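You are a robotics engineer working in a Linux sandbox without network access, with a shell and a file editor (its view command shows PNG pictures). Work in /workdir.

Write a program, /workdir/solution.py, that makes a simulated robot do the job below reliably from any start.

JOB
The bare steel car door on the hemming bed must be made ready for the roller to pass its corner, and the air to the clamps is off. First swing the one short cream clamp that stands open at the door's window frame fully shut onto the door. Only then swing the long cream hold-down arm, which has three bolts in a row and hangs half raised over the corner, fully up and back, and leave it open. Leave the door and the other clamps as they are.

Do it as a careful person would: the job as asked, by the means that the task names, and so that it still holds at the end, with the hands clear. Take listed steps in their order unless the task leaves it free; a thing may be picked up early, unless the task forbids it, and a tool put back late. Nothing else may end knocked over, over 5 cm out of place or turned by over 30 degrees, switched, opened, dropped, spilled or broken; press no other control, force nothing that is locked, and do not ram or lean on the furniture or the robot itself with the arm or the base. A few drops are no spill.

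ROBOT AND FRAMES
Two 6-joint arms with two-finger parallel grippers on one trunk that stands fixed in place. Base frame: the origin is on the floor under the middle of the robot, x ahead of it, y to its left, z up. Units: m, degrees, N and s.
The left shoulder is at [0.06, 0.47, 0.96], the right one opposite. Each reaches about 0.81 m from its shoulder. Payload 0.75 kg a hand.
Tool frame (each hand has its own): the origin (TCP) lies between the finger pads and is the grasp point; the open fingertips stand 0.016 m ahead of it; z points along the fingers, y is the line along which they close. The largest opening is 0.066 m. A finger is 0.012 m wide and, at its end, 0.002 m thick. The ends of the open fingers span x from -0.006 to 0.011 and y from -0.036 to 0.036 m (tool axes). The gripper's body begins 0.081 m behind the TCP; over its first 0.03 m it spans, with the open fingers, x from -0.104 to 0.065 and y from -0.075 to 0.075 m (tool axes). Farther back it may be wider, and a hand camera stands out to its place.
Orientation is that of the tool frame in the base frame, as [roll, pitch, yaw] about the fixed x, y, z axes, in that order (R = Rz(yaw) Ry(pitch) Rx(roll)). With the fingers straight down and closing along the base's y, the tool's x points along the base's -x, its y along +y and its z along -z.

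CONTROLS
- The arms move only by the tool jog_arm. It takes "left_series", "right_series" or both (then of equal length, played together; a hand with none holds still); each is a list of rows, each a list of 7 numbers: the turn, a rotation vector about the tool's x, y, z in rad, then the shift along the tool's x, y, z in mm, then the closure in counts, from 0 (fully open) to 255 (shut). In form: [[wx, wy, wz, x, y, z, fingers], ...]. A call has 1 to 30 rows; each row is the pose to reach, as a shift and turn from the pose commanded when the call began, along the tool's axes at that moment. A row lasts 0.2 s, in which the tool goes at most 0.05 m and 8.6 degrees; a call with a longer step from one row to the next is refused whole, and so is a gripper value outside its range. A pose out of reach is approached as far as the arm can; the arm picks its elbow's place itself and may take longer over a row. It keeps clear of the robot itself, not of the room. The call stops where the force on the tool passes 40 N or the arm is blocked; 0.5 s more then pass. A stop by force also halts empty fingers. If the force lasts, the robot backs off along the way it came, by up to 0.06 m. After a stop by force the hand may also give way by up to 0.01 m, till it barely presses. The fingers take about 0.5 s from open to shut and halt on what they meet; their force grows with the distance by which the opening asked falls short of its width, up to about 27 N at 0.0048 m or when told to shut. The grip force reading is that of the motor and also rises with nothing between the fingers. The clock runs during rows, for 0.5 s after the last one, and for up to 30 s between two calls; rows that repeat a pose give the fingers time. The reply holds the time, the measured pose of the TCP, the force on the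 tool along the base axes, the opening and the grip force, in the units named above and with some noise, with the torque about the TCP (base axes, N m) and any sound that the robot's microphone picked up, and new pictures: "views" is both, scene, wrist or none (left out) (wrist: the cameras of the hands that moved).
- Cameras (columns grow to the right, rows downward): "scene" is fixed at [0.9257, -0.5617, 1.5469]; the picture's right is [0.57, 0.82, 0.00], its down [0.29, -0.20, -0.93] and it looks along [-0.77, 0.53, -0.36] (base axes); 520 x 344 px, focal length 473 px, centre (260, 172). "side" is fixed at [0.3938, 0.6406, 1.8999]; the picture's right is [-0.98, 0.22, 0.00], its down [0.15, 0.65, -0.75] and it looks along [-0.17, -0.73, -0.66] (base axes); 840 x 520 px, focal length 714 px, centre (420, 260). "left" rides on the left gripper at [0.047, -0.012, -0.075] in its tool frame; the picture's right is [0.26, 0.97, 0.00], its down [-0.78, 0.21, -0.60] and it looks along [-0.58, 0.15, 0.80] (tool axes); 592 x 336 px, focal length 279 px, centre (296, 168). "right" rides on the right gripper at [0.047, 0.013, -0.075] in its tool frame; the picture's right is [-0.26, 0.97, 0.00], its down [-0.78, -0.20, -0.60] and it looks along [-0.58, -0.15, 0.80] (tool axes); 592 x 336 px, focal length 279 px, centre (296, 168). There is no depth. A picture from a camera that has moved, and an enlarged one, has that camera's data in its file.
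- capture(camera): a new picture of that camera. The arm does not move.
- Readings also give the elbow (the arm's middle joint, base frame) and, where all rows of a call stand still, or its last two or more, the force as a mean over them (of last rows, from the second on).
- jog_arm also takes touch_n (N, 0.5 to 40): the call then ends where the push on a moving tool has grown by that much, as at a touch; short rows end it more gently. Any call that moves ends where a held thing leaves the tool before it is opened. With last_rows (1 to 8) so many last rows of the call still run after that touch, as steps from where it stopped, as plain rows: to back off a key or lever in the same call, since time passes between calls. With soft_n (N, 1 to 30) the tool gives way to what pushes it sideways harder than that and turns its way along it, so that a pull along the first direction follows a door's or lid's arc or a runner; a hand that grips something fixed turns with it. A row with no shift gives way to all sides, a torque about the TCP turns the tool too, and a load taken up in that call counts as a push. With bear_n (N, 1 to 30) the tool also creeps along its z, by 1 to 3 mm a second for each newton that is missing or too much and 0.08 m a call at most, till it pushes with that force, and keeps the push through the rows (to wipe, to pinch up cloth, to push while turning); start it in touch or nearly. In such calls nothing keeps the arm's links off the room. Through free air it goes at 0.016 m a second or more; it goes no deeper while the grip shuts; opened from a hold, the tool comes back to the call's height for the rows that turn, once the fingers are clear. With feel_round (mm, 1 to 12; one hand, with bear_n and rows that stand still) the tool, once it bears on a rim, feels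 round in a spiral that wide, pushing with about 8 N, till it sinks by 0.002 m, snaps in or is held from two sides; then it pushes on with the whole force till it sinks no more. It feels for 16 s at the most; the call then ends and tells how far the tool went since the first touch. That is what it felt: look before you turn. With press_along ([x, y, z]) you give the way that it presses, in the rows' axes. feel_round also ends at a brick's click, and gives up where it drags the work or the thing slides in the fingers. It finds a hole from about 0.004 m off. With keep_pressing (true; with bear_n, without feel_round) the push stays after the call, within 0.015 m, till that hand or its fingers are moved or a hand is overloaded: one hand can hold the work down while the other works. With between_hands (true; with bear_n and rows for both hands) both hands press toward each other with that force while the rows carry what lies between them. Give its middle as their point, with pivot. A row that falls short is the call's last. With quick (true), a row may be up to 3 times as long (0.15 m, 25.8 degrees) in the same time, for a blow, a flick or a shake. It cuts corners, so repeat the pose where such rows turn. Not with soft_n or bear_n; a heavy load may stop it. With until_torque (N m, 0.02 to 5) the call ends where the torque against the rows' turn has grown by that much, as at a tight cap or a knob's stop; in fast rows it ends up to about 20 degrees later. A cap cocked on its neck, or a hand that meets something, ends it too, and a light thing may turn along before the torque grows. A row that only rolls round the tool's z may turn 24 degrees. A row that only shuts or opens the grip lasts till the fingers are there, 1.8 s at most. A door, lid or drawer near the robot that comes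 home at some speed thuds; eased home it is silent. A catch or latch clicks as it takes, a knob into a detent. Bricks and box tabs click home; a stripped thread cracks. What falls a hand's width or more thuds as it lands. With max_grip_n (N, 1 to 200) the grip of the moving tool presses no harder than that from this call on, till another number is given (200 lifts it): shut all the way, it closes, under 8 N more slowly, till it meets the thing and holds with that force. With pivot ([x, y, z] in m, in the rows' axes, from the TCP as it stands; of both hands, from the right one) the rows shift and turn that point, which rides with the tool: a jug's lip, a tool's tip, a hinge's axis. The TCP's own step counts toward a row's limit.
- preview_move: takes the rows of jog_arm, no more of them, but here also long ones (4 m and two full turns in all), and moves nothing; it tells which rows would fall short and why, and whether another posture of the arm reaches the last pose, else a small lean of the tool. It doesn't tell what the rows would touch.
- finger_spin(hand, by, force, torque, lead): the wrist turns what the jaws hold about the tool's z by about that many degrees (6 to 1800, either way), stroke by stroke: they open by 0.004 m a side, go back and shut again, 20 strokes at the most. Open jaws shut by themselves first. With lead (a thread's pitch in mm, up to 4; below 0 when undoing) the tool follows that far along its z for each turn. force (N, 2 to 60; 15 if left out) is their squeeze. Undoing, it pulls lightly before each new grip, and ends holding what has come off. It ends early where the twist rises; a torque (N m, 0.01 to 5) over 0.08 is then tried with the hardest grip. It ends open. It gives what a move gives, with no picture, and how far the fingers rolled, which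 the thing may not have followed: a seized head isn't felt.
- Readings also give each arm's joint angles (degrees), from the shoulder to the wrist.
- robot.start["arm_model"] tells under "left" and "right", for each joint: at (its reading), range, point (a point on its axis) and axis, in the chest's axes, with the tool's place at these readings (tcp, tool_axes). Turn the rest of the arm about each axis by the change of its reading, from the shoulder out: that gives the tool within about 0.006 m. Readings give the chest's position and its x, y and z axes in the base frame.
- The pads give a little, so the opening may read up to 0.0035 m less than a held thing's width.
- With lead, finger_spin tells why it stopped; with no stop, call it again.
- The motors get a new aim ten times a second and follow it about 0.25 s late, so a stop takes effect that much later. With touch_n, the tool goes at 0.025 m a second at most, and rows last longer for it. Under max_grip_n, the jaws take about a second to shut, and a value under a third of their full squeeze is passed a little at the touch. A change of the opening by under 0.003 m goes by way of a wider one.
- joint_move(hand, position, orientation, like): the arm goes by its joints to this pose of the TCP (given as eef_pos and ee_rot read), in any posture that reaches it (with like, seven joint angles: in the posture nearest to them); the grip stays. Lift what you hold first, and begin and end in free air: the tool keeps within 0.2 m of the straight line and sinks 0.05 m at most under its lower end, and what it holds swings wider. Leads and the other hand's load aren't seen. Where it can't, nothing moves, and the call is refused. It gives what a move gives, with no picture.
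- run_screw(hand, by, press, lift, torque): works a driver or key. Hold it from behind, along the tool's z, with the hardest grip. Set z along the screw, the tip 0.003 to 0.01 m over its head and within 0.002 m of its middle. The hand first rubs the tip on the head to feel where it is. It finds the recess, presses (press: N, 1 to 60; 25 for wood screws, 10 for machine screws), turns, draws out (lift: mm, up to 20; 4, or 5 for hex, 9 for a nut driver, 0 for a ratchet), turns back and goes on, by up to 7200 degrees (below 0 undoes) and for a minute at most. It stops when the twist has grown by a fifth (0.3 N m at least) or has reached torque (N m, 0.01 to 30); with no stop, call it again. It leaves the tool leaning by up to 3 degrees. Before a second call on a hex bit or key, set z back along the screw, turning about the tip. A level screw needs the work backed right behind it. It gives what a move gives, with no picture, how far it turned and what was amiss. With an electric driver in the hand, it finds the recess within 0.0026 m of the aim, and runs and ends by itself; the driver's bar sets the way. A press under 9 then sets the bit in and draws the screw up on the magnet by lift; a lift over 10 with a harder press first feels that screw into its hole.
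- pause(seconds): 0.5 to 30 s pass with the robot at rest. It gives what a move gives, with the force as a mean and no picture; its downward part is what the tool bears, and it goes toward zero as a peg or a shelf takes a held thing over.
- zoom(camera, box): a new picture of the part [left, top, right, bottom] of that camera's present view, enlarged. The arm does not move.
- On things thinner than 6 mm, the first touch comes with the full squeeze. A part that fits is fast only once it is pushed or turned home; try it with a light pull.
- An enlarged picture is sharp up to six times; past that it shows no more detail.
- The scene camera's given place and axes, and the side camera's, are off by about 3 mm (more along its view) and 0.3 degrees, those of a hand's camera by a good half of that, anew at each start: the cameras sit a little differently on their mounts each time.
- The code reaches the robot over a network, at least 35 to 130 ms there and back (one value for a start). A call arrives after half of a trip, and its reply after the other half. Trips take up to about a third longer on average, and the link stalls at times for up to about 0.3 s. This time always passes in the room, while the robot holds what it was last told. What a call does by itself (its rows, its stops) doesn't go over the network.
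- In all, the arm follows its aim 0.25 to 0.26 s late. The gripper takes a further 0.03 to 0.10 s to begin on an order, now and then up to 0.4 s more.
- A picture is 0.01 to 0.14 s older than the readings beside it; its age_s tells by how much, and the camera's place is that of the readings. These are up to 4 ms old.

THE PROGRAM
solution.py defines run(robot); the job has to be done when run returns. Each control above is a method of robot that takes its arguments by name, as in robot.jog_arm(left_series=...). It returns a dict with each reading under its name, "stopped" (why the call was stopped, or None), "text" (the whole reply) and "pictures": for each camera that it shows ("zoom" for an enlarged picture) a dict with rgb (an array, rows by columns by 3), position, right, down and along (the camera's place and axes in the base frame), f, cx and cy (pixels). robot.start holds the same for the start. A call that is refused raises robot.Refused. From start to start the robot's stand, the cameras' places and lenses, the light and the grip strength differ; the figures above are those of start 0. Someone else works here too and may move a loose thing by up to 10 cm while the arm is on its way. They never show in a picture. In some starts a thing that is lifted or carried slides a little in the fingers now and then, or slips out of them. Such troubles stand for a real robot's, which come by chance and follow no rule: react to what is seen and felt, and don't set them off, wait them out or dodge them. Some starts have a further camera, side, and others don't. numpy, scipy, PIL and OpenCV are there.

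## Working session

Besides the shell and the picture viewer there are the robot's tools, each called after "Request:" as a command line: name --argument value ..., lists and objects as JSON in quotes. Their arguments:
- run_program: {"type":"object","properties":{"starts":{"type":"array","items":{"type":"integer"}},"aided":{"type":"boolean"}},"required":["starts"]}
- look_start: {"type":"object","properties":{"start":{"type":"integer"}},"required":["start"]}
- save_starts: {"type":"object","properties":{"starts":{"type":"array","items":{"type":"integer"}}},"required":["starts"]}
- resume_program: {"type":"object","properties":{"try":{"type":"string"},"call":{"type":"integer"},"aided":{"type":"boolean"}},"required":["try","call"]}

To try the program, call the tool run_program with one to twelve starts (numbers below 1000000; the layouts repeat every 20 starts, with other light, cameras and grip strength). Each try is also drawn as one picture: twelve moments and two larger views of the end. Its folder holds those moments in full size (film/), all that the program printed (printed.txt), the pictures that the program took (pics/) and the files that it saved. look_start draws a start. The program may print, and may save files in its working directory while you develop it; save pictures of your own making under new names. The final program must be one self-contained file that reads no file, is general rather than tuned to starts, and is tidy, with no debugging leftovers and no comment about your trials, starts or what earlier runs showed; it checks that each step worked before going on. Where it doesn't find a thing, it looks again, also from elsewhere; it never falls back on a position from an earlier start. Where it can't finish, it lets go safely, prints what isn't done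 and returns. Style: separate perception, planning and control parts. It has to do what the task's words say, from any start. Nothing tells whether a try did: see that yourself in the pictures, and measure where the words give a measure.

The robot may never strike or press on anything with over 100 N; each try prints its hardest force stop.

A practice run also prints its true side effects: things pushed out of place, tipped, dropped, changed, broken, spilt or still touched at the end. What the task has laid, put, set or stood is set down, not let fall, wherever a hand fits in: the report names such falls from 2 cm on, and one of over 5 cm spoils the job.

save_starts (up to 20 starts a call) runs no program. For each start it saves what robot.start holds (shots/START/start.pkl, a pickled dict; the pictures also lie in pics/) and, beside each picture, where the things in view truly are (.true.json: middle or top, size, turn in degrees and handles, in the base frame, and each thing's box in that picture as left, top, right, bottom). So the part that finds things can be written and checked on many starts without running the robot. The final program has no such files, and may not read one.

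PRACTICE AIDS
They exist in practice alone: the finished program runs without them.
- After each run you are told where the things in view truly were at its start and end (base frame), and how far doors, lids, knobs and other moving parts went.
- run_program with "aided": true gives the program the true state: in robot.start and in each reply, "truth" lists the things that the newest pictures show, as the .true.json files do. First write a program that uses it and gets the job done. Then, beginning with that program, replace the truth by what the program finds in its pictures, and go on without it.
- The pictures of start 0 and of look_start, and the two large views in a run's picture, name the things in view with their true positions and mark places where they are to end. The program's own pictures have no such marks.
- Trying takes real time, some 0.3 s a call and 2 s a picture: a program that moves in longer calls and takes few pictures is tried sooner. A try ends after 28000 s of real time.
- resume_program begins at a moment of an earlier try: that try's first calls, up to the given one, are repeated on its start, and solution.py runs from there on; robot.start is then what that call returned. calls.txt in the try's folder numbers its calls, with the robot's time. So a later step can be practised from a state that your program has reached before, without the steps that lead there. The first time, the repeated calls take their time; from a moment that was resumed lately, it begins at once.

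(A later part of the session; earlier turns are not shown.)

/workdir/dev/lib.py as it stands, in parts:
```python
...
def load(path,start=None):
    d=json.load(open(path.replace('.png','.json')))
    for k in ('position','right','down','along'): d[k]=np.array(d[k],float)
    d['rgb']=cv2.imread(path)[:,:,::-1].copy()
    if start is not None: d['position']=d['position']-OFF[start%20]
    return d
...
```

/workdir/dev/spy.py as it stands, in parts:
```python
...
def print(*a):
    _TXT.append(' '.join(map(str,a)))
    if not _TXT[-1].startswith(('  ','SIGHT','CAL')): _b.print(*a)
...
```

```bash
cd /workdir/dev; cat control.py; cat spy.py
```

```text
# ------------------------------------------------------------------------------- control

OPEN, SHUT = 0, 255
MOST_ROWS = 30
FAST, SLOW, ON_LEVER = 0.03, 0.008, 0.004    # m a row
ATTEMPTS = 4
SEEN_AT_GOAL = 4


class Trouble(Exception):
    """A step didn't work."""


class Hand:
    """One arm, steered by where its camera says that the tool truly is. Offset and twist
    lead from the reading to the true pose; lead makes up for the sag of the joints."""

    def __init__(self, robot, side):
        self.robot, self.side, self.reply = robot, side, robot.start
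        self.commanded, self.closure = self.reading, OPEN
        self.rest = frame(-0.08 * X) @ self.reading
        self.offset, self.twist, self.lead = np.zeros(3), np.eye(4), np.zeros(3)

    @property
    def reading(self):
        place, angles = (self.reply[f"{self.side}_{key}"] for key in ("eef_pos", "ee_rot"))
        return frame(place, roll_pitch_yaw(angles))

    @property
    def pose(self):
        return frame(self.offset) @ self.reading @ self.twist

    @property
    def opening(self):
        return self.reply[f"{self.side}_grip_width"]

    def calibrate(self, true_pose):
        self.offset = true_pose[:3, 3] - self.reading[:3, 3]
        self.twist = frame(axes=self.reading[:3, :3].T @ true_pose[:3, :3])

    def series(self, commands):
        steps = [inv(self.commanded) @ command for command in commands]
        rows = [np.r_[rotation_vector(step), step[:3, 3] / MM].tolist() for step in steps]
        return {f"{self.side}_series": [row + [self.closure] for row in rows]}

    def reaches(self, poses):
        return "fall short" not in self.robot.preview_move(**self.series(poses))["text"]

    def play(self, commands, **options):
        """Play commanded poses, one a row. False if the robot stopped on the way."""
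        for first in range(0, len(commands), MOST_ROWS):
            part = commands[first:first + MOST_ROWS]
            self.reply = self.robot.jog_arm(**self.series(part), **options)
            if self.reply["stopped"]:
                self.commanded = self.reading
                return False
            self.commanded = part[-1]
        return True

    def follow(self, path, step, dwell=0):
        """Go through true poses. False if the robot stopped on the way."""
        commands = [self.commanded]
        for pose in path:
            command = frame(self.lead - self.offset) @ pose @ inv(self.twist)
            commands += straight(commands[-1], command, step)
        return self.play(commands[1:] + commands[-1:] * dwell)

    def move(self, goal, step=FAST, within=0.015):
        """Go straight to a pose through free air, and correct until the tool is there. The
        joints' friction alone can cause a stop, so go on after one while that gains way."""
        left_at_stop = np.inf
        for _ in range(ATTEMPTS):
            went_through = self.follow([goal], step, dwell=2)
            miss = (goal - self.pose)[:3, 3]
            if norm(miss) < within:
                return
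            if went_through and norm(miss) < 0.04:
                self.lead += 0.8 * miss
            elif not went_through and norm(miss) < left_at_stop - 0.005:
                left_at_stop = norm(miss)
            else:
                break
        if norm(miss) > 0.015:
            self.commanded, self.lead = self.reading, np.zeros(3)
            raise Trouble(f"the {self.side} hand fell {norm(miss):.3f} m short of its goal")

    def steer(self, goal, axis):
        """Lean the next commands against a drift along one axis."""
        self.lead += 0.7 * axis * (axis @ (goal - self.pose)[:3, 3])

    def grip(self, closure):
        self.closure = closure
        for _ in range(ATTEMPTS):
            if self.play([self.commanded] * 3, max_grip_n=20):
                return

    def view(self):
        self.reply = self.robot.pause(seconds=0.5)
        return View(self.robot.capture(camera=self.side)["pictures"][self.side], self.reading)


def survey(robot, hands):
    """Find the bed with the fixed cameras; then with the arms moved; then with the hands'."""
    fixed = [camera for camera in ("scene", "side") if camera in robot.start["pictures"]]

    def views():
        for camera in fixed:
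            yield camera, View(robot.start["pictures"][camera])
        for hand in hands.values():
            hand.move(survey_pose(hand.side))
        for camera in fixed:
            yield camera, View(robot.capture(camera=camera)["pictures"][camera])
        for hand in hands.values():
            yield hand.side, hand.view()

    for camera, view in views():
        found = find_bed(robot, camera, view)
        if found:
            return found
    raise Trouble("no camera shows the hold-down arm on the bed")


def look(hand, plan, span):
    """Sight the plan's mechanism from where the hand is."""
    view = hand.view()
    return sight(view, plan.mechanism, hand.reading @ inv(hand.pose) @ plan.hinge, span)


def inspect(hand, plan, angle):
    """Measure the lever's angle with the hand's camera, and with it the hand's true pose.
    A weak sighting counts only when one from another viewpoint agrees with it."""
    weak = []
    for viewpoint in plan.viewpoints(angle):
        hand.move(viewpoint)
        seen = look(hand, plan, (max(angle - 50, 0), plan.mechanism.travel))
        if seen.trusted or any(map(seen.agrees_with, weak)):
            hand.calibrate(plan.hinge @ inv(seen.hinge) @ hand.reading)
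            return seen.angle
        weak.append(seen)
    raise Trouble(f"the {hand.side} hand's camera doesn't find the {plan.mechanism.name}")


def swing(hand, plan, angle, after_leg):
    """Carry the lever along its arc, and then on in short legs until it stalls at its stop.
    Gives the angle reached, and whether the stop was felt."""
    per_metre = plan.degrees_per_metre
    aim, stops, progress = angle, 0, []
    while stops < ATTEMPTS and (aim - plan.goal) / per_metre < 0.045:
        rows = int(np.clip((plan.goal - aim) / per_metre / ON_LEVER - 1, 1, 10))
        aims = aim + per_metre * ON_LEVER * np.arange(1, rows + 1)
        went_through = hand.follow([plan.on_lever(a) for a in aims], SLOW)
        angle = plan.angle_at(hand.pose)
        after_leg(angle)
        if not went_through:
            aim, stops, progress = angle, stops + 1, []
            continue
        aim, progress = aims[-1], progress + [angle / per_metre]
        if len(progress) > 3 and progress[-1] - progress[-4] < 0.003:
            hand.follow([plan.on_lever(angle + 0.005 * per_metre)], SLOW)
            return angle, True
    return angle, False


def push_clamp(hand, plan, angle):
    def keep_on_lever(reached):
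        hand.steer(plan.on_lever(reached), plan.hinge[:3, 1])

    try:
        hand.move(plan.on_lever(angle, gap=0.035))
        hand.grip(SHUT)
        hand.move(plan.on_lever(angle, gap=0.015), SLOW, within=0.004)
        return swing(hand, plan, angle, keep_on_lever)
    finally:
        hand.move(plan.lifted(hand.pose), FAST / 2)
        hand.grip(OPEN)


def raise_hold_down(hand, plan, angle):
    def check_grip(reached):
        if not BLOCK_WIDTHS[0] < hand.opening < BLOCK_WIDTHS[1]:
            raise Trouble(f"the fingers aren't on the block at {reached:.0f} degrees")

    hand.move(plan.block_viewpoint(angle))
    seen = look(hand, plan, (angle - 2, angle + 2))
    true_pose = plan.hinge @ swung(angle - seen.angle) @ inv(seen.hinge) @ hand.reading
    if seen.trusted and norm((true_pose - hand.pose)[:3, 3]) < 0.015:
        hand.calibrate(true_pose)
    try:
        hand.move(plan.on_lever(angle, gap=0.04), SLOW, within=0.008)
        hand.move(plan.on_lever(angle), SLOW, within=0.004)
        hand.grip(SHUT)
        check_grip(angle)
        return swing(hand, plan, angle, check_grip)
    finally:
        hand.grip(OPEN)
        hand.move(plan.on_lever(plan.angle_at(hand.pose), gap=0.07), SLOW, within=0.025)


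def work(hand, plan, angle, stroke):
    """Repeat a stroke until the lever has been both felt and seen at its goal."""
    for _ in range(ATTEMPTS):
        try:
            angle, felt_stop = stroke(hand, plan, angle)
        except Trouble as trouble:
            print(f"Trouble at the {plan.mechanism.name}: {trouble}.")
            felt_stop = False
        angle = inspect(hand, plan, angle)
        if felt_stop and abs(angle - plan.goal) < SEEN_AT_GOAL:
            return
    raise Trouble(f"the {plan.mechanism.name} stays at about {angle:.0f} degrees")


def shut_open_clamp(hands, bed, clamps):
    for plan in (ClampPlan(clamp, bed) for clamp in clamps):
        hand = hands[plan.side]
        if not hand.reaches([plan.gate]):
            continue
        try:
            hand.move(plan.gate)
            angle = inspect(hand, plan, plan.mechanism.travel / 2)
            if angle > LEAST_OPEN_ANGLE:
                return work(hand, plan, angle, push_clamp)
        finally:
            hand.move(hand.rest)
    raise Trouble("no short clamp within reach stands open")


def open_hold_down(hands, bed, angle):
    plan = HoldDownPlan(bed)
    hand = hands[plan.side]
    try:
        hand.move(plan.gate)
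        work(hand, plan, inspect(hand, plan, angle), raise_hold_down)
    finally:
        hand.move(hand.rest)


def run(robot):
    hands = {side: Hand(robot, side) for side in ("right", "left")}
    to_do = "shutting the open clamp and swinging the hold-down arm back"
    try:
        bed, angle, clamps = survey(robot, hands)
        shut_open_clamp(hands, bed, clamps)
        to_do = "swinging the hold-down arm back"
        open_hold_down(hands, bed, angle)
        print("Done: the clamp is shut, the hold-down arm is open and the hands are clear.")
    except (Trouble, robot.Refused) as trouble:
        print(f"Not done: {to_do} ({trouble}).")


# ===== development wrapper =====
import pickle, time as _t
np.set_printoptions(precision=1,suppress=True,linewidth=250)
import builtins as _b
_TXT=[]
def print(*a):
    _TXT.append(' '.join(map(str,a)))
    if not _TXT[-1].startswith(('  ','SIGHT','CAL')): _b.print(*a)
_LOG=[]; _TR={}; _PIC=[None]; _OPT=globals().get('_OPT',{})
class _Spy:
    def __init__(s,r):
        s._r=r; s.start=r.start; s.Refused=r.Refused; s.note(r.start); s.fmax=0
        if _OPT.get('noside'): s.start=dict(r.start,pictures={k:v for k,v in r.start['pictures'].items() if k!='side'})
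        if _OPT.get('nofixed'): s.start=dict(r.start,pictures={k:v for k,v in r.start['pictures'].items() if k not in('side','scene')})
    def note(s,r):
        for t in r.get('truth',[]) or []:
            if t['name'][:4] in('pill','long'): _TR[t['name'][:4]]=t
    def __getattr__(s,n):
        f=getattr(s._r,n)
        def g(**k):
            r=f(**k); s.note(r); return r
        return g
_play=Hand.play
def _play2(h,c,**o):
    want=c[-1]; ok=_play(h,c,**o); M=h.reading; F=np.array(h.reply[h.side+'_contact_force'])
    import sys; fr=sys._getframe(1); names=[]
    while fr and len(names)<3: names.append(fr.f_code.co_name); fr=fr.f_back
    print('  %s %-28s n%-2d t%5.1f at'%(h.side[0],'<'.join(names)[:28],len(c),h.reply['time']),M[:3,3]*1000,'err',(M[:3,3]-want[:3,3])*1000,np.degrees(rotation_vector(M@inv(want))),'F %.0f'%norm(F),F,'w%.1f'%(h.opening*1000),h.reply['stopped'] or '')
    _LOG.append(('play',h.side,names,M,want,F,h.reply[h.side+'_joint angles'],h.reply['stopped']))
    return ok
Hand.play=_play2
_vi=View.__init__
def _vi2(v,p,tool=None): _vi(v,p,tool); v.pic=p
View.__init__=_vi2
_sight=sight
def _match(v,m,s):
    e=v.edges(m,s.hinge,s.angle); e=e[v.contains(v.project(e.points))&e.on_lever]
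    if len(e.points)<5: return 0
    mi,st=v.nearest_edges(*v.trace(e),2); return float((e.weights*st*np.exp(-(mi/1.5)**2)).sum()/max(e.weights.sum(),60))
def sight(view,m,expected,span):
    t0=_t.time(); s=_sight(view,m,expected,span); tr=_TR.get(m.name[:4],{})
    print('SIGHT',m.name[:6],'hand' if view.tool is not None else 'fixed','ang %.1f'%s.angle,'true',tr.get('now'),'m %.2f ev %.0f'%(_match(view,m,s),s.evidence),'OK' if s.trusted else 'NO','hinge',s.hinge[:3,3]*1000,'moved',(s.hinge[:3,3]-expected[:3,3])*1000,np.degrees(rotation_vector(s.hinge@inv(expected))),'%.1fs'%(_t.time()-t0))
    _LOG.append(('sight',m.name,view.pic,view.tool,expected,span,s.hinge,s.angle,_match(view,m,s),s.evidence,tr.get('now'),tr.get('pivot')))
    return s
_cal=Hand.calibrate
def _cal2(h,p): _cal(h,p); print('CAL',h.side,h.offset*1000,np.degrees(rotation_vector(h.twist)))
Hand.calibrate=_cal2
_ar=Plan.angle_at
def _ar2(plan,pose):
    a=_ar(plan,pose); print('      angle %.1f'%a,'off',(inv(plan.hinge)[:3,:3]@(pose[:3,3]-plan.on_lever(a)[:3,3]))*1000); return a
Plan.angle_at=_ar2
_run=run
def run(robot):
    try: _run(_Spy(robot))
    finally:
        pickle.dump(_LOG,open('log.pkl','wb')); open('trace.txt','w').write('\n'.join(_TXT))
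        P=[l for l in _LOG if l[0]=='play']
        print('SUM stops',[(l[1],l[2][1]) for l in P if l[7]],'Fmax',{s:round(max([norm(l[5]) for l in P if l[1]==s]+[0])) for s in('left','right')},'sights',' '.join('%s%.0f/%.2f'%(l[1][0],l[7],l[8]) for l in _LOG if l[0]=='sight'))
_N={}
def _once(k,n=1):
    _N[k]=_N.get(k,0)+1; return _N[k]==n
if _OPT.get('faults'):
    _push=push_clamp
    def push_clamp(hand,plan,angle):
        if _once('push'): hand.offset=hand.offset+0.024*plan.hinge[:3,1]; print('FAULT lateral miss')
        return _push(hand,plan,angle)
    _follow=Hand.follow
    def _follow2(h,path,step,dwell=0):
        if h.side=='right' and len(path)==10:
            if _once('stop',1):
                print('FAULT stop'); cmds=[frame(h.lead-h.offset)@p@inv(h.twist) for p in path]; return h.play(cmds,touch_n=6)
            if _once('slip',2): print('FAULT slip'); h.closure=OPEN; h.play([h.commanded]*3)
        return _follow(h,path,step,dwell)
    Hand.follow=_follow2
```

```bash
cd /workdir/dev; cat part1.py model.py percep.py
```

```text
"""Shut the open frame clamp on the hemming bed, then swing the long hold-down arm back.

Perception fits solid models of the clamps and of the hold-down arm to the edges in the
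pictures. Planning lays tool paths round the hinges that were found. Control plays the
paths and checks every step by feel and by sight. Lengths are in m and angles in degrees,
except in the drawings of the parts, which are in mm.
"""
import itertools
from dataclasses import dataclass

import cv2
import numpy as np
from numpy.linalg import inv, norm
from scipy.spatial.transform import Rotation

MM = 0.001
X, Y, Z = np.eye(3)


# ------------------------------------------------------------------------------ geometry

def frame(place=(0, 0, 0), axes=np.eye(3)):
    pose = np.eye(4)
    pose[:3, :3], pose[:3, 3] = axes, place
    return pose


def turn(axis, degrees):
    return frame(axes=Rotation.from_rotvec(axis * np.radians(degrees)).as_matrix())


def roll_pitch_yaw(angles):
    return Rotation.from_euler("xyz", angles, degrees=True).as_matrix()


def rotation_vector(pose):
    return Rotation.from_matrix(pose[:3, :3]).as_rotvec()


def apply(pose, points):
    return points @ pose[:3, :3].T + pose[:3, 3]


def unit(vectors):
    return vectors / np.maximum(norm(vectors, axis=-1, keepdims=True), 1e-12)


def nudged(pose, shift, spin, centre):
    """The pose turned by a rotation vector (rad) about a point, and then shifted."""
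    return frame(centre + shift, Rotation.from_rotvec(spin).as_matrix()) @ frame(-centre) @ pose


# ----------------------------------------------------------------- drawings of the parts

@dataclass(frozen=True)
class Prism:
    """A convex outline swept along a line. A smooth one shows only its silhouette."""
    outline: np.ndarray
    sweep: np.ndarray
    smooth: bool = False

    def placed(self, pose):
        return Prism(apply(pose, self.outline), pose[:3, :3] @ self.sweep, self.smooth)


def prism(outline, sweep, smooth=False):
    return Prism(np.array(outline, float) * MM, np.array(sweep, float) * MM, smooth)


def block(xs, ys, zs):
    corners = [(xs[i], ys[j], zs[0]) for i, j in ((0, 0), (1, 0), (1, 1), (0, 1))]
    return prism(corners, (0, 0, zs[1] - zs[0]))


def rod(start, end, radius, sides=10):
    sweep = np.subtract(end, start)
    across = np.linalg.svd([sweep])[2][1:]
    angles = np.arange(sides) * 2 * np.pi / sides
    return prism(start + radius * np.c_[np.cos(angles), np.sin(angles)] @ across, sweep, True)


class Body:
    """Rigid prisms, with points every few mm along those edges that lie above a floor."""

    def __init__(self, prisms, floor=-np.inf, spacing=3 * MM):
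        samples, planes = [], []
        for solid in prisms:
            near, count = solid.outline, len(solid.outline)
            far, after = near + solid.sweep, np.roll(near, -1, axis=0)
            cap = np.cross(near, after).sum(axis=0)
            normals = unit(np.vstack([np.cross(after - near, solid.sweep), cap, cap]))
            anchors = np.vstack([near, near[:1], far[:1]])
            middle = near.mean(axis=0) + solid.sweep / 2
            normals *= np.sign(((anchors - middle) * normals).sum(axis=1))[:, None]
            planes.append(np.c_[normals, (normals * anchors).sum(axis=1)])
            for i in range(count):
                j = (i + 1) % count
                for a, b, other in ((near[i], near[j], count), (far[i], far[j], count + 1),
                                    (near[j], far[j], j)):
                    steps = max(1, int(norm(b - a) / spacing))
                    samples += [np.r_[a + (b - a) * (k + 0.5) / steps, unit(b - a), normals[i],
                                      normals[other], solid.smooth] for k in range(steps)]
        samples = np.array([s for s in samples if s[2] > floor])
        self.points, self.tangents = samples[:, :3], samples[:, 3:6]
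        self.faces, self.smooth = samples[:, 6:12].reshape(-1, 2, 3), samples[:, 12] > 0
        self.planes = np.vstack(planes)
        self.first_plane = np.cumsum([0] + [len(p) for p in planes[:-1]])

    def edges_facing(self, eye):
        """The numbers of the edge points that face the eye, and which are on a silhouette."""
        facing = np.einsum("nkd,nd->nk", self.faces, eye - self.points) > 0
        silhouette = facing[:, 0] != facing[:, 1]
        shown = np.flatnonzero(silhouette | (facing[:, 0] & ~self.smooth))
        return shown, silhouette[shown]

    def hides(self, eye, points):
        """Which of the points lie behind this body, seen from the eye."""
        rays = points - eye
        slope = self.planes[:, :3] @ rays.T + 1e-12
        crossing = (self.planes[:, 3] - 0.3 * MM - self.planes[:, :3] @ eye)[:, None] / slope
        enter = np.maximum.reduceat(np.where(slope < 0, crossing, 0), self.first_plane)
        leave = np.minimum.reduceat(np.where(slope > 0, crossing, 1), self.first_plane)
        return (enter < np.minimum(leave, 1)).any(axis=0)


@dataclass(frozen=True)
class Mechanism:
    """A lever on a hinge. In its frame y is the hinge, z is up and the shut lever lies
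    along x. The mount is that frame on the bed."""
    name: str
    mount: np.ndarray
    stand: Body
    lever: Body
    travel: float
    likely_angles: tuple
    middle: np.ndarray
    length: float


def swung(angle):
    return turn(-Y, angle)


def mount(place, heading):
    return frame(np.array(place) * MM) @ turn(Z, heading)


def short_clamp(name, place, heading):
    half_section = [(11.6, -2), (13.4, 0), (13.4, 18), (11.6, 20)]
    section = half_section + [(-y, z) for y, z in reversed(half_section)]
    lever = [prism([(-11, y, z) for y, z in section], (114.8, 0, 0), smooth=True),
             rod((0, -13, 0), (0, 13, 0), 15, sides=14),
             rod((90, 0, -2), (89.5, 0, -18.8), 11)]
    lever += [rod((x, 0, 20), (x, 0, 21.6), 6.9) for x in (59.8, 89.7)]
    cheek = [(25, -40), (26.2, 3.4), (11, 17.3), (-14.3, 13.8), (-29, -40)]
    stand = []
    for side in (-1, 1):
        stand += [prism([(x, 17 * side, z) for x, z in cheek], (0, 15 * side, 0)),
                  rod((0, 32 * side, 0), (0, 39.6 * side, 0), 10.6),
                  rod((0, 39.6 * side, 0), (0, 44 * side, 0), 5.5),
                  block((37, 52.5), (41.5 * side, 61 * side), (-40, -16.2)),
                  rod((43.2, 51 * side, -16.2), (43.2, 51 * side, -13.6), 6)]
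    return Mechanism(name, mount(place, heading), Body(stand, floor=-30 * MM), Body(lever),
                     length=0.1, middle=np.array([10, 0, 25]) * MM,
                     travel=100, likely_angles=(0, 100))


PLATE = frame(np.array([193, -73.4, 77.5]) * MM, roll_pitch_yaw((-90, -5.7, -23.6)))


def hold_down_arm():
    outline = [(71.6, -11), (61.2, 30.5), (-148.7, 49.2), (-127.2, -27)]
    plate = [prism([(x, y, 0) for x, y in outline], (0, 0, -17.3)),
             block((-63, 11), (-9.5, 16), (0, 28)),
             rod((34.2, 31, -14.5), (27, 102.3, -14.5), 11.8)]
    plate += [rod((x, -0.6, 28), (x, -0.6, 31), 11.8) for x in (-3, -29.7, -56.4)]
    knee = [(124.2, 21.6), (81, 96.3), (65.7, 95.3), (-17, 20), (8, -20.5)]
    lever = [solid.placed(PLATE) for solid in plate]
    lever += [prism([(x, -1.4, z) for x, z in knee], (0, -15.8, 0))]
    stand = [rod((0, -1.4, 0), (0, 43.7, 0), 11.5),
             block((45, 76), (33, 48.6), (2.3, 31.8)),
             rod((60.5, 48.6, 16.6), (60.5, 51.8, 16.6), 10),
             block((-26, 32.6), (-31.3, -19), (-70, 16.2)),
             rod((0, -31.3, 0), (0, -35.7, 0), 12),
             block((3, 51), (16.8, 33), (-70, -1.8))]
    return Mechanism("long hold-down arm", mount((0, 0, 0), 90),
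                     Body(stand, floor=-50 * MM), Body(lever),
                     length=0.28, middle=np.array([20, -40, 110]) * MM,
                     travel=95, likely_angles=(35, 41, 47, 53, 59, 65))


def open_fingers():
    """The room that the open fingers take up, in the tool frame."""
    outline = [(31, 18), (38, 18), (75, -40), (31, -70)]
    return Body([prism([(x, y * side, z) for y, z in outline], sweep)
                 for side in (-1, 1) for x, sweep in ((-9, (23, 0, 0)), (14, (6, 0, -20)))])


HOLD_DOWN = hold_down_arm()
CLAMPS = [short_clamp("pillar clamp", (-3, 337.7, -32), -14.5),
          short_clamp("roof edge clamp", (113, 620, -31), -32.7),
          short_clamp("frame clamp", (321, 865, -22), -44.6)]
FINGERS = open_fingers()

HALF_RAISED = (32, 68)
SEARCH_ROOM = (0.25, -0.45, 1.0), (0.6, -0.05, 1.2)
SEARCH_HEADINGS = (-12, -6, 0, 6, 12)


# ---------------------------------------------------------------------------- perception

DIRECTIONS = 12
CHANCE_MATCH = 0.2
CLOSE_UP_PIXELS_PER_METRE = 1100
LEAST_OPEN_ANGLE = 20


@dataclass(frozen=True)
class Doubt:
    """How far a kind of camera may misplace a hinge frame, and how well a model must match
    its picture to be believed."""
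    place: float
    tilt: float
    heading: float
    least_match: float


FIXED_CAMERA = Doubt(place=0.015, tilt=0.4, heading=3, least_match=0.33)
HAND_CAMERA = Doubt(place=0.012, tilt=4, heading=4, least_match=0.52)


@dataclass(frozen=True)
class Edges:
    """Model edge points in the base frame. on_lever marks those that swing."""
    points: np.ndarray
    tangents: np.ndarray
    weights: np.ndarray
    on_lever: np.ndarray

    def __getitem__(self, chosen):
        return Edges(self.points[chosen], self.tangents[chosen], self.weights[chosen],
                     self.on_lever[chosen])


@dataclass(frozen=True)
class Sighting:
    """A mechanism's hinge frame and lever angle. Evidence counts the model's edges that the
    picture shows, beyond chance; it is trusted if enough of the lever's are among them."""
    hinge: np.ndarray
    angle: float
    evidence: float = -np.inf
    trusted: bool = False

    def agrees_with(self, other):
        return (min(self.evidence, other.evidence) > 0 and abs(self.angle - other.angle) < 4
                and norm(self.hinge[:3, 3] - other.hinge[:3, 3]) < 0.01)


class View:
    """A picture with its camera. For a hand's camera, tool is that hand's pose as read."""

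    def __init__(self, picture, tool=None):
        self.eye = np.array(picture["position"], float)
        self.axes = np.array([picture[key] for key in ("right", "down", "along")], float)
        self.focal, self.centre = picture["f"], np.array([picture["cx"], picture["cy"]])
        self.size = np.array(picture["rgb"].shape[1::-1])
        self.tone = cv2.GaussianBlur(np.log(picture["rgb"].astype(np.float32) + 25), (0, 0), 0.8)
        self.tool = tool
        self.doubt = FIXED_CAMERA if tool is None else HAND_CAMERA
        self._edge_maps = {}

    def depth(self, points):
        return (points - self.eye) @ self.axes[2]

    def project(self, points):
        local = (points - self.eye) @ self.axes.T
        return self.centre + self.focal * local[..., :2] / np.maximum(local[..., 2:], 1e-3)

    def ray(self, pixel):
        return unit(np.r_[(pixel - self.centre) / self.focal, 1] @ self.axes)

    def contains(self, pixels, margin=2):
        return ((pixels > margin) & (pixels < self.size - margin)).all(axis=-1)

    def error_centre(self, hinge):
        """The point about which this camera's error turns a hinge frame."""
        return (hinge if self.tool is None else self.tool)[:3, 3]

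    def slid(self, pose, point, pixels):
        """The pose turned about the camera so that the point slides by so many pixels."""
        spin = np.cross(unit(point - self.eye), self.ray(self.project(point) + pixels))
        return nudged(pose, 0, spin, self.eye)

    def edges(self, mechanism, hinge, angle, every=1):
        """The mechanism's edges that this camera would see."""
        bodies = [(mechanism.stand, hinge), (mechanism.lever, hinge @ swung(angle))]
        columns = []
        for body, pose in bodies:
            shown, silhouette = (a[::every] for a in body.edges_facing(apply(inv(pose), self.eye)))
            columns.append((apply(pose, body.points[shown]),
                            body.tangents[shown] @ pose[:3, :3].T,
                            np.where(silhouette, 1, 0.4),
                            np.full(len(shown), body is mechanism.lever)))
        edges = Edges(*map(np.concatenate, zip(*columns)))
        for body, pose in bodies + ([] if self.tool is None else [(FINGERS, self.tool)]):
            back = inv(pose)
            edges = edges[~body.hides(apply(back, self.eye), apply(back, edges.points))]
        return edges[self.depth(edges.points) > 0.02]

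    def trace(self, edges):
        """Where the edges fall in the picture, and their normals there."""
        pixels = self.project(edges.points)
        along = unit(self.project(edges.points + edges.tangents * 1e-4) - pixels)
        return pixels, along[:, ::-1] * (1, -1)

    def edge_map(self, blur, border):
        """For each direction, how much more of an edge a pixel is than its surroundings."""
        if (blur, border) not in self._edge_maps:
            dx, dy = (cv2.Sobel(self.tone, -1, *way).mean(axis=2) / 4 for way in ((1, 0), (0, 1)))
            size, heading = np.hypot(dx, dy), np.arctan2(dy, dx)
            maps = []
            for k in range(DIRECTIONS):
                edge = size / (size + 0.1) * np.cos(heading - k * np.pi / DIRECTIONS) ** 10
                sharp, wide = (cv2.GaussianBlur(edge, (0, 0), b) for b in (blur, 4 * blur))
                maps.append(np.pad(sharp - wide, border))
            self._edge_maps[blur, border] = np.array(maps, np.float32)
        return self._edge_maps[blur, border]

    def votes(self, edges, reach, blur):
        """How well the edges meet the picture for every slide of up to reach pixels."""
        pixels, normals = self.trace(edges)
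        near = self.contains(pixels, -reach + 1)
        width = 2 * reach + 1
        windows = np.lib.stride_tricks.sliding_window_view(
            self.edge_map(blur, width), (width, width), axis=(1, 2))
        direction = np.round(np.arctan2(*normals[near].T[::-1]) * DIRECTIONS / np.pi).astype(int)
        column, row = np.floor(pixels[near]).astype(int).T + reach + 1
        return np.tensordot(edges.weights[near].astype(np.float32),
                            windows[direction % DIRECTIONS, row, column], axes=1)

    def nearest_edges(self, pixels, normals, reach):
        """The distance along each normal to the likeliest edge, and that edge's strength."""
        steps = np.arange(-reach - 1, reach + 1.01, 0.5)
        line = pixels[:, None] - 0.5 + normals[:, None] * steps[:, None]
        along = (normals[:, ::-1] * (1, -1))[:, None]
        profile = np.mean([cv2.remap(self.tone, (line + aside * along).astype(np.float32), None,
                                     cv2.INTER_LINEAR, borderMode=cv2.BORDER_REPLICATE)
                           for aside in (-1.2, 0, 1.2)], axis=0)
        slope, steps = norm(profile[:, 2:] - profile[:, :-2], axis=2), steps[2:-2]
        before, here, after = slope[:, :-2], slope[:, 1:-1], slope[:, 2:]
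        strength = np.where((here >= after) & (here > before), here / (here + 0.06), 0)
        best = np.arange(len(pixels)), (strength * np.exp(-(steps / reach) ** 2)).argmax(axis=1)
        between = (before - after)[best] / np.minimum((before - 2 * here + after)[best], -1e-6) / 4
        return steps[best[1]] + np.clip(between, -0.25, 0.25), strength[best]


def by_score(entry):
    return entry[0]


def peak(votes):
    """The best score in a table of votes, and its slide in pixels."""
    row, column = np.unravel_index(votes.argmax(), votes.shape)
    return float(votes[row, column]), np.array([column, row]) - len(votes) // 2


def guess(view, mechanism, around, span, fineness):
    """The likeliest sightings on a grid of rolls, distances and lever angles."""
    middle, doubt = apply(around, mechanism.middle), view.doubt
    ray, scale = unit(middle - view.eye), view.focal / norm(middle - view.eye)
    reach = min(2 * (scale * doubt.place + view.focal * np.radians(doubt.tilt)), 80)
    steps = np.array([-1.3, 0, 1.3]) / fineness
    rolls = np.radians(doubt.tilt) * steps if doubt.tilt > 2 else [0]
    tip_pixels = np.radians(span[1] - span[0]) * mechanism.length * scale
    angles = np.linspace(*span, 2 + int(tip_pixels / 8 * fineness))
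    guesses = []
    for roll, deeper, angle in itertools.product(rolls, doubt.place * steps, angles):
        hinge = nudged(around, deeper * ray, roll * ray, middle)
        edges = view.edges(mechanism, hinge, angle, every=2)
        score, slide = peak(view.votes(edges, int(reach / fineness), max(1.0, 1.2 * MM * scale)))
        guesses.append((score, Sighting(view.slid(hinge, middle, slide), angle)))
    return [sighting for _, sighting in sorted(guesses, key=by_score)[-6:]]


def fit(view, mechanism, start, expected):
    """Pull the model onto the picture's edges, against a spring to the expected hinge frame."""
    centre, doubt = view.error_centre(expected), view.doubt
    give = np.r_[[doubt.place] * 3, np.radians([doubt.tilt, doubt.tilt, doubt.heading]), 1]
    hinge, angle = start.hinge, start.angle
    for reach in (9, 8, 6, 5, 4, 3, 3, 2, 2):
        edges = view.edges(mechanism, hinge, angle)
        edges = edges[view.contains(view.project(edges.points))]
        if len(edges.points) < 30:
            return Sighting(hinge, angle)
        pixels, normals = view.trace(edges)
        miss, strength = view.nearest_edges(pixels, normals, reach)
        pull = (normals @ view.axes[:2] * view.focal
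                - (normals * (pixels - view.centre)).sum(axis=1)[:, None] * view.axes[2])
        pull /= view.depth(edges.points)[:, None]
        sweep = np.cross(-hinge[:3, 1], edges.points - hinge[:3, 3]) * edges.on_lever[:, None]
        slopes = np.c_[pull, np.cross(edges.points - centre, pull), (pull * sweep).sum(axis=1)]
        weights = edges.weights * strength / (1 + (miss / (0.35 * reach)) ** 2) / 9
        strayed = hinge @ inv(expected)
        offset = np.r_[apply(strayed, centre) - centre, rotation_vector(strayed), 0]
        step = np.linalg.solve(slopes.T @ (slopes * weights[:, None]) + np.diag(give ** -2),
                               slopes.T @ (weights * miss) - offset / give ** 2)
        hinge, angle = nudged(hinge, step[:3], step[3:6], centre), angle + np.degrees(step[6])
    met = edges.weights * strength * np.exp(-(miss / 1.5) ** 2)
    match = met[edges.on_lever].sum() / max(edges.weights[edges.on_lever].sum(), 60)
    evidence = (met - CHANCE_MATCH * edges.weights).sum()
    return Sighting(hinge, angle, evidence, match > doubt.least_match)


def sight(view, mechanism, expected, span):
    """Find a mechanism near its expected hinge frame, with the lever in a span of angles."""
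    def best_fit(guesses):
        return max((fit(view, mechanism, start, expected) for start in guesses),
                   key=lambda found: found.evidence)

    rough = best_fit(guess(view, mechanism, expected, span, fineness=1))
    nearby = np.clip(rough.angle + np.array([-1.2, 1.2]) / mechanism.length, *span)
    return best_fit([rough] + guess(view, mechanism, rough.hinge, nearby, fineness=1.5))


def bed_at(mark, heading):
    """The bed's pose, given its mark: the middle of the hold-down arm."""
    return frame(mark) @ turn(Z, heading) @ frame(-apply(HOLD_DOWN.mount, HOLD_DOWN.middle))


def try_bed(view, mark, heading, reach, slack):
    """Score the bed with its mark at a place, free to slide in the picture, each mechanism
    with a few pixels of slack. Gives the score, the place slid to, and the heading."""
    bed = bed_at(mark, heading)
    votes = np.zeros((2 * reach + 1,) * 2, np.float32)
    for mechanism in [HOLD_DOWN] + CLAMPS:
        hinge = bed @ mechanism.mount
        if view.contains(view.project(hinge[:3, 3]), -2 * reach):
            tables = [view.votes(view.edges(mechanism, hinge, angle, 3), reach, 0.4 + 0.3 * slack)
                      for angle in mechanism.likely_angles]
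            votes += cv2.dilate(np.max(tables, axis=0), np.ones((2 * slack + 1,) * 2))
    score, slide = peak(votes)
    return score, view.eye + norm(mark - view.eye) * view.ray(view.project(mark) + slide), heading


def propose_beds(view, count=3):
    """The likeliest poses of the bed, from a search of the room before the robot."""
    reach = 32
    pixels = itertools.product(*(np.arange(reach, side + reach, 2 * reach) for side in view.size))
    rough = []
    for pixel, distance in itertools.product(pixels, np.geomspace(0.2, 2.5, 30)):
        mark = view.eye + distance * view.ray(np.array(pixel))
        if norm(mark - np.clip(mark, *SEARCH_ROOM)) < reach * distance / view.focal:
            rough += [try_bed(view, mark, heading, reach, 3) for heading in SEARCH_HEADINGS]
    fine = []
    while rough and len(fine) < count:
        _, mark, heading = max(rough, key=by_score)
        rough = [r for r in rough if norm(view.project(r[1]) - view.project(mark)) > 12]
        nearby = itertools.product(np.arange(0.88, 1.13, 0.02), heading + np.arange(-6, 7, 3))
        fine.append(max((try_bed(view, view.eye + scale * (mark - view.eye), turned, 8, 1)
                         for scale, turned in nearby), key=by_score))
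    return [bed_at(mark, heading) for _, mark, heading in sorted(fine, key=by_score)[::-1]]


def sight_enlarged(robot, camera, view, mechanism, bed, span):
    """Sight a mechanism on the bed in an enlarged part of a camera's present view."""
    hinge = bed @ mechanism.mount
    middle = apply(hinge, mechanism.middle)
    if view.depth(middle) < 0.05 or not view.contains(view.project(middle)):
        return Sighting(hinge, span[0])
    share = np.clip(view.focal / view.depth(middle) / CLOSE_UP_PIXELS_PER_METRE, 1 / 6, 1)
    half = view.size / 2 * share
    pixel = np.clip(view.project(middle), half, view.size - half)
    reply = robot.zoom(camera=camera, box=np.r_[pixel - half, pixel + half].astype(int).tolist())
    return sight(View(reply["pictures"]["zoom"], view.tool), mechanism, hinge, span)


def find_bed(robot, camera, view):
    """The bed's pose, the hold-down arm's angle, and the clamps: first those that look open,
    then the unseen, then those that look shut. None if the view doesn't show the arm."""
    for proposed in propose_beds(view):
        arm = sight_enlarged(robot, camera, view, HOLD_DOWN, proposed, HALF_RAISED)
        if arm.trusted:
            break
    else:
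        return None
    bed = arm.hinge @ inv(HOLD_DOWN.mount)

    def rank(clamp):
        seen = sight_enlarged(robot, camera, view, clamp, bed, (0, clamp.travel))
        return 1 if not seen.trusted else 0 if seen.angle > LEAST_OPEN_ANGLE else 2

    levelled = nudged(bed, 0, np.cross(bed[:3, 2], Z), view.error_centre(arm.hinge))
    return levelled, arm.angle, sorted(CLAMPS, key=rank)
```

View /workdir/start0/pics/000_side.png

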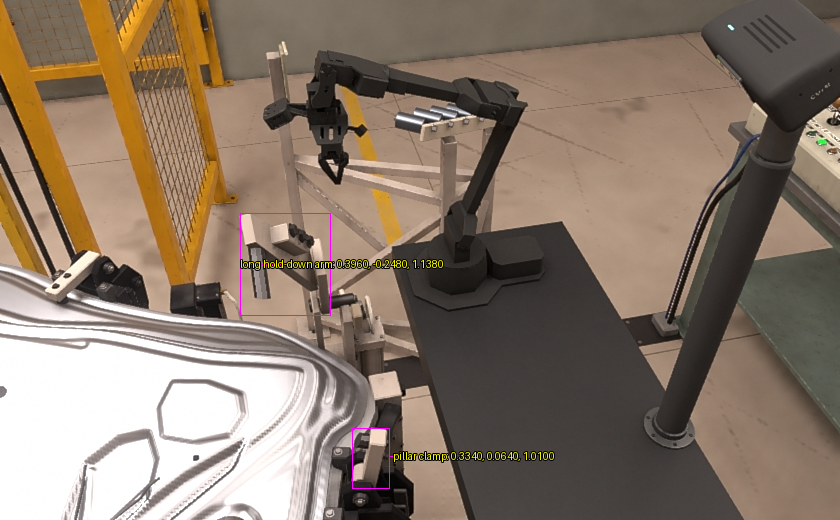

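View /workdir/start0/pics/000_scene.png

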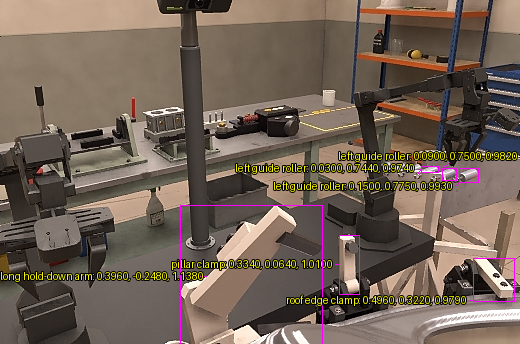

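```bash
cd /workdir; ls; ls runs 2>/dev/null | head -30; ls tries 2>/dev/null | head; python3 - <<'E'
import pickle,json
s=pickle.load(open('shots/0/start.pkl','rb'))
print(s.keys())
print(json.dumps(s['arm_model'],default=lambda o:o.tolist())[:3000])
E
```

```text
dev
pics
runs
shots
solution.py
start0
002_start12
002_start2
002_start6
002_start7
003_start0
003_start11
003_start15
003_start16
003_start17
003_start18
003_start3
003_start5
004_start6
005_start1
007_start4
007_start8
008_start10
008_start100
008_start101
008_start102
008_start103
008_start106
008_start107
008_start112
008_start13
008_start14
008_start19
008_start9
009_start10
010_start10
dict_keys(['stopped', 'text', 'time', 'left_eef_pos', 'left_ee_rot', 'left_contact_force', 'left_ft_torque', 'left_grip_width', 'left_grasp_force', 'left_joint angles', 'left_elbow', 'right_eef_pos', 'right_ee_rot', 'right_contact_force', 'right_ft_torque', 'right_grip_width', 'right_grasp_force', 'right_joint angles', 'right_elbow', 'chest position', 'chest axes', 'pictures', 'arm_model'])
{"left": {"at": [-0.05, -19.32, 0.0, 90.8, 0.04, 108.88, -0.05], "range": [[-175.0, 175.0], [-104.0, 70.0], [0.0, 0.0], [2.0, 178.0], [-175.0, 175.0], [-105.0, 126.0], [-175.0, 175.0]], "point": [[0.06, 0.47, -0.048], [0.06, 0.47, 0.0], [0.06, 0.47, 0.0], [0.0169, 0.47, 0.3028], [0.2066, 0.4701, 0.3664], [0.3014, 0.4702, 0.3981], [0.3007, 0.4702, 0.2934]], "axis": [[0.0, 0.0, -1.0], [-0.0009, 1.0, 0.0], [0.0, 0.0, 0.0], [-0.0009, 1.0, 0.0], [-0.9482, -0.0009, -0.3178], [-0.0007, 1.0, -0.0006], [0.0061, 0.0006, 1.0]], "slides": [false, false, false, false, false, false, false], "tcp": [0.3002, 0.4701, 0.1984], "tool_axes": [[-1.0, -0.0006, 0.0053], [-0.0006, 1.0, -0.0006], [-0.0053, -0.0006, -1.0]]}, "right": {"at": [0.06, -19.24, 0.0,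 90.71, 0.05, 108.88, -0.19], "range": [[-175.0, 175.0], [-104.0, 70.0], [0.0, 0.0], [2.0, 178.0], [-175.0, 175.0], [-105.0, 126.0], [-175.0, 175.0]], "point": [[0.06, -0.47, -0.0481], [0.06, -0.47, 0.0], [0.06, -0.47, 0.0], [0.0173, -0.47, 0.3029], [0.207, -0.4699, 0.3664], [0.3018, -0.4698, 0.3982], [0.3012, -0.4697, 0.2935]], "axis": [[0.0, 0.0, 1.0], [-0.001, 1.0, 0.0], [0.0, 0.0, 0.0], [-0.001, 1.0, 0.0], [0.9481, 0.0009, 0.3178], [-0.0013, 1.0, 0.0009], [-0.0061, 0.0009, -1.0]], "slides": [false, false, false, false, false, false, false], "tcp": [0.3006, -0.4696, 0.1985], "tool_axes": [[-1.0, -0.0038, 0.0053], [-0.0038, 1.0, 0.0009], [-0.0053, 0.0009, -1.0]]}}
```

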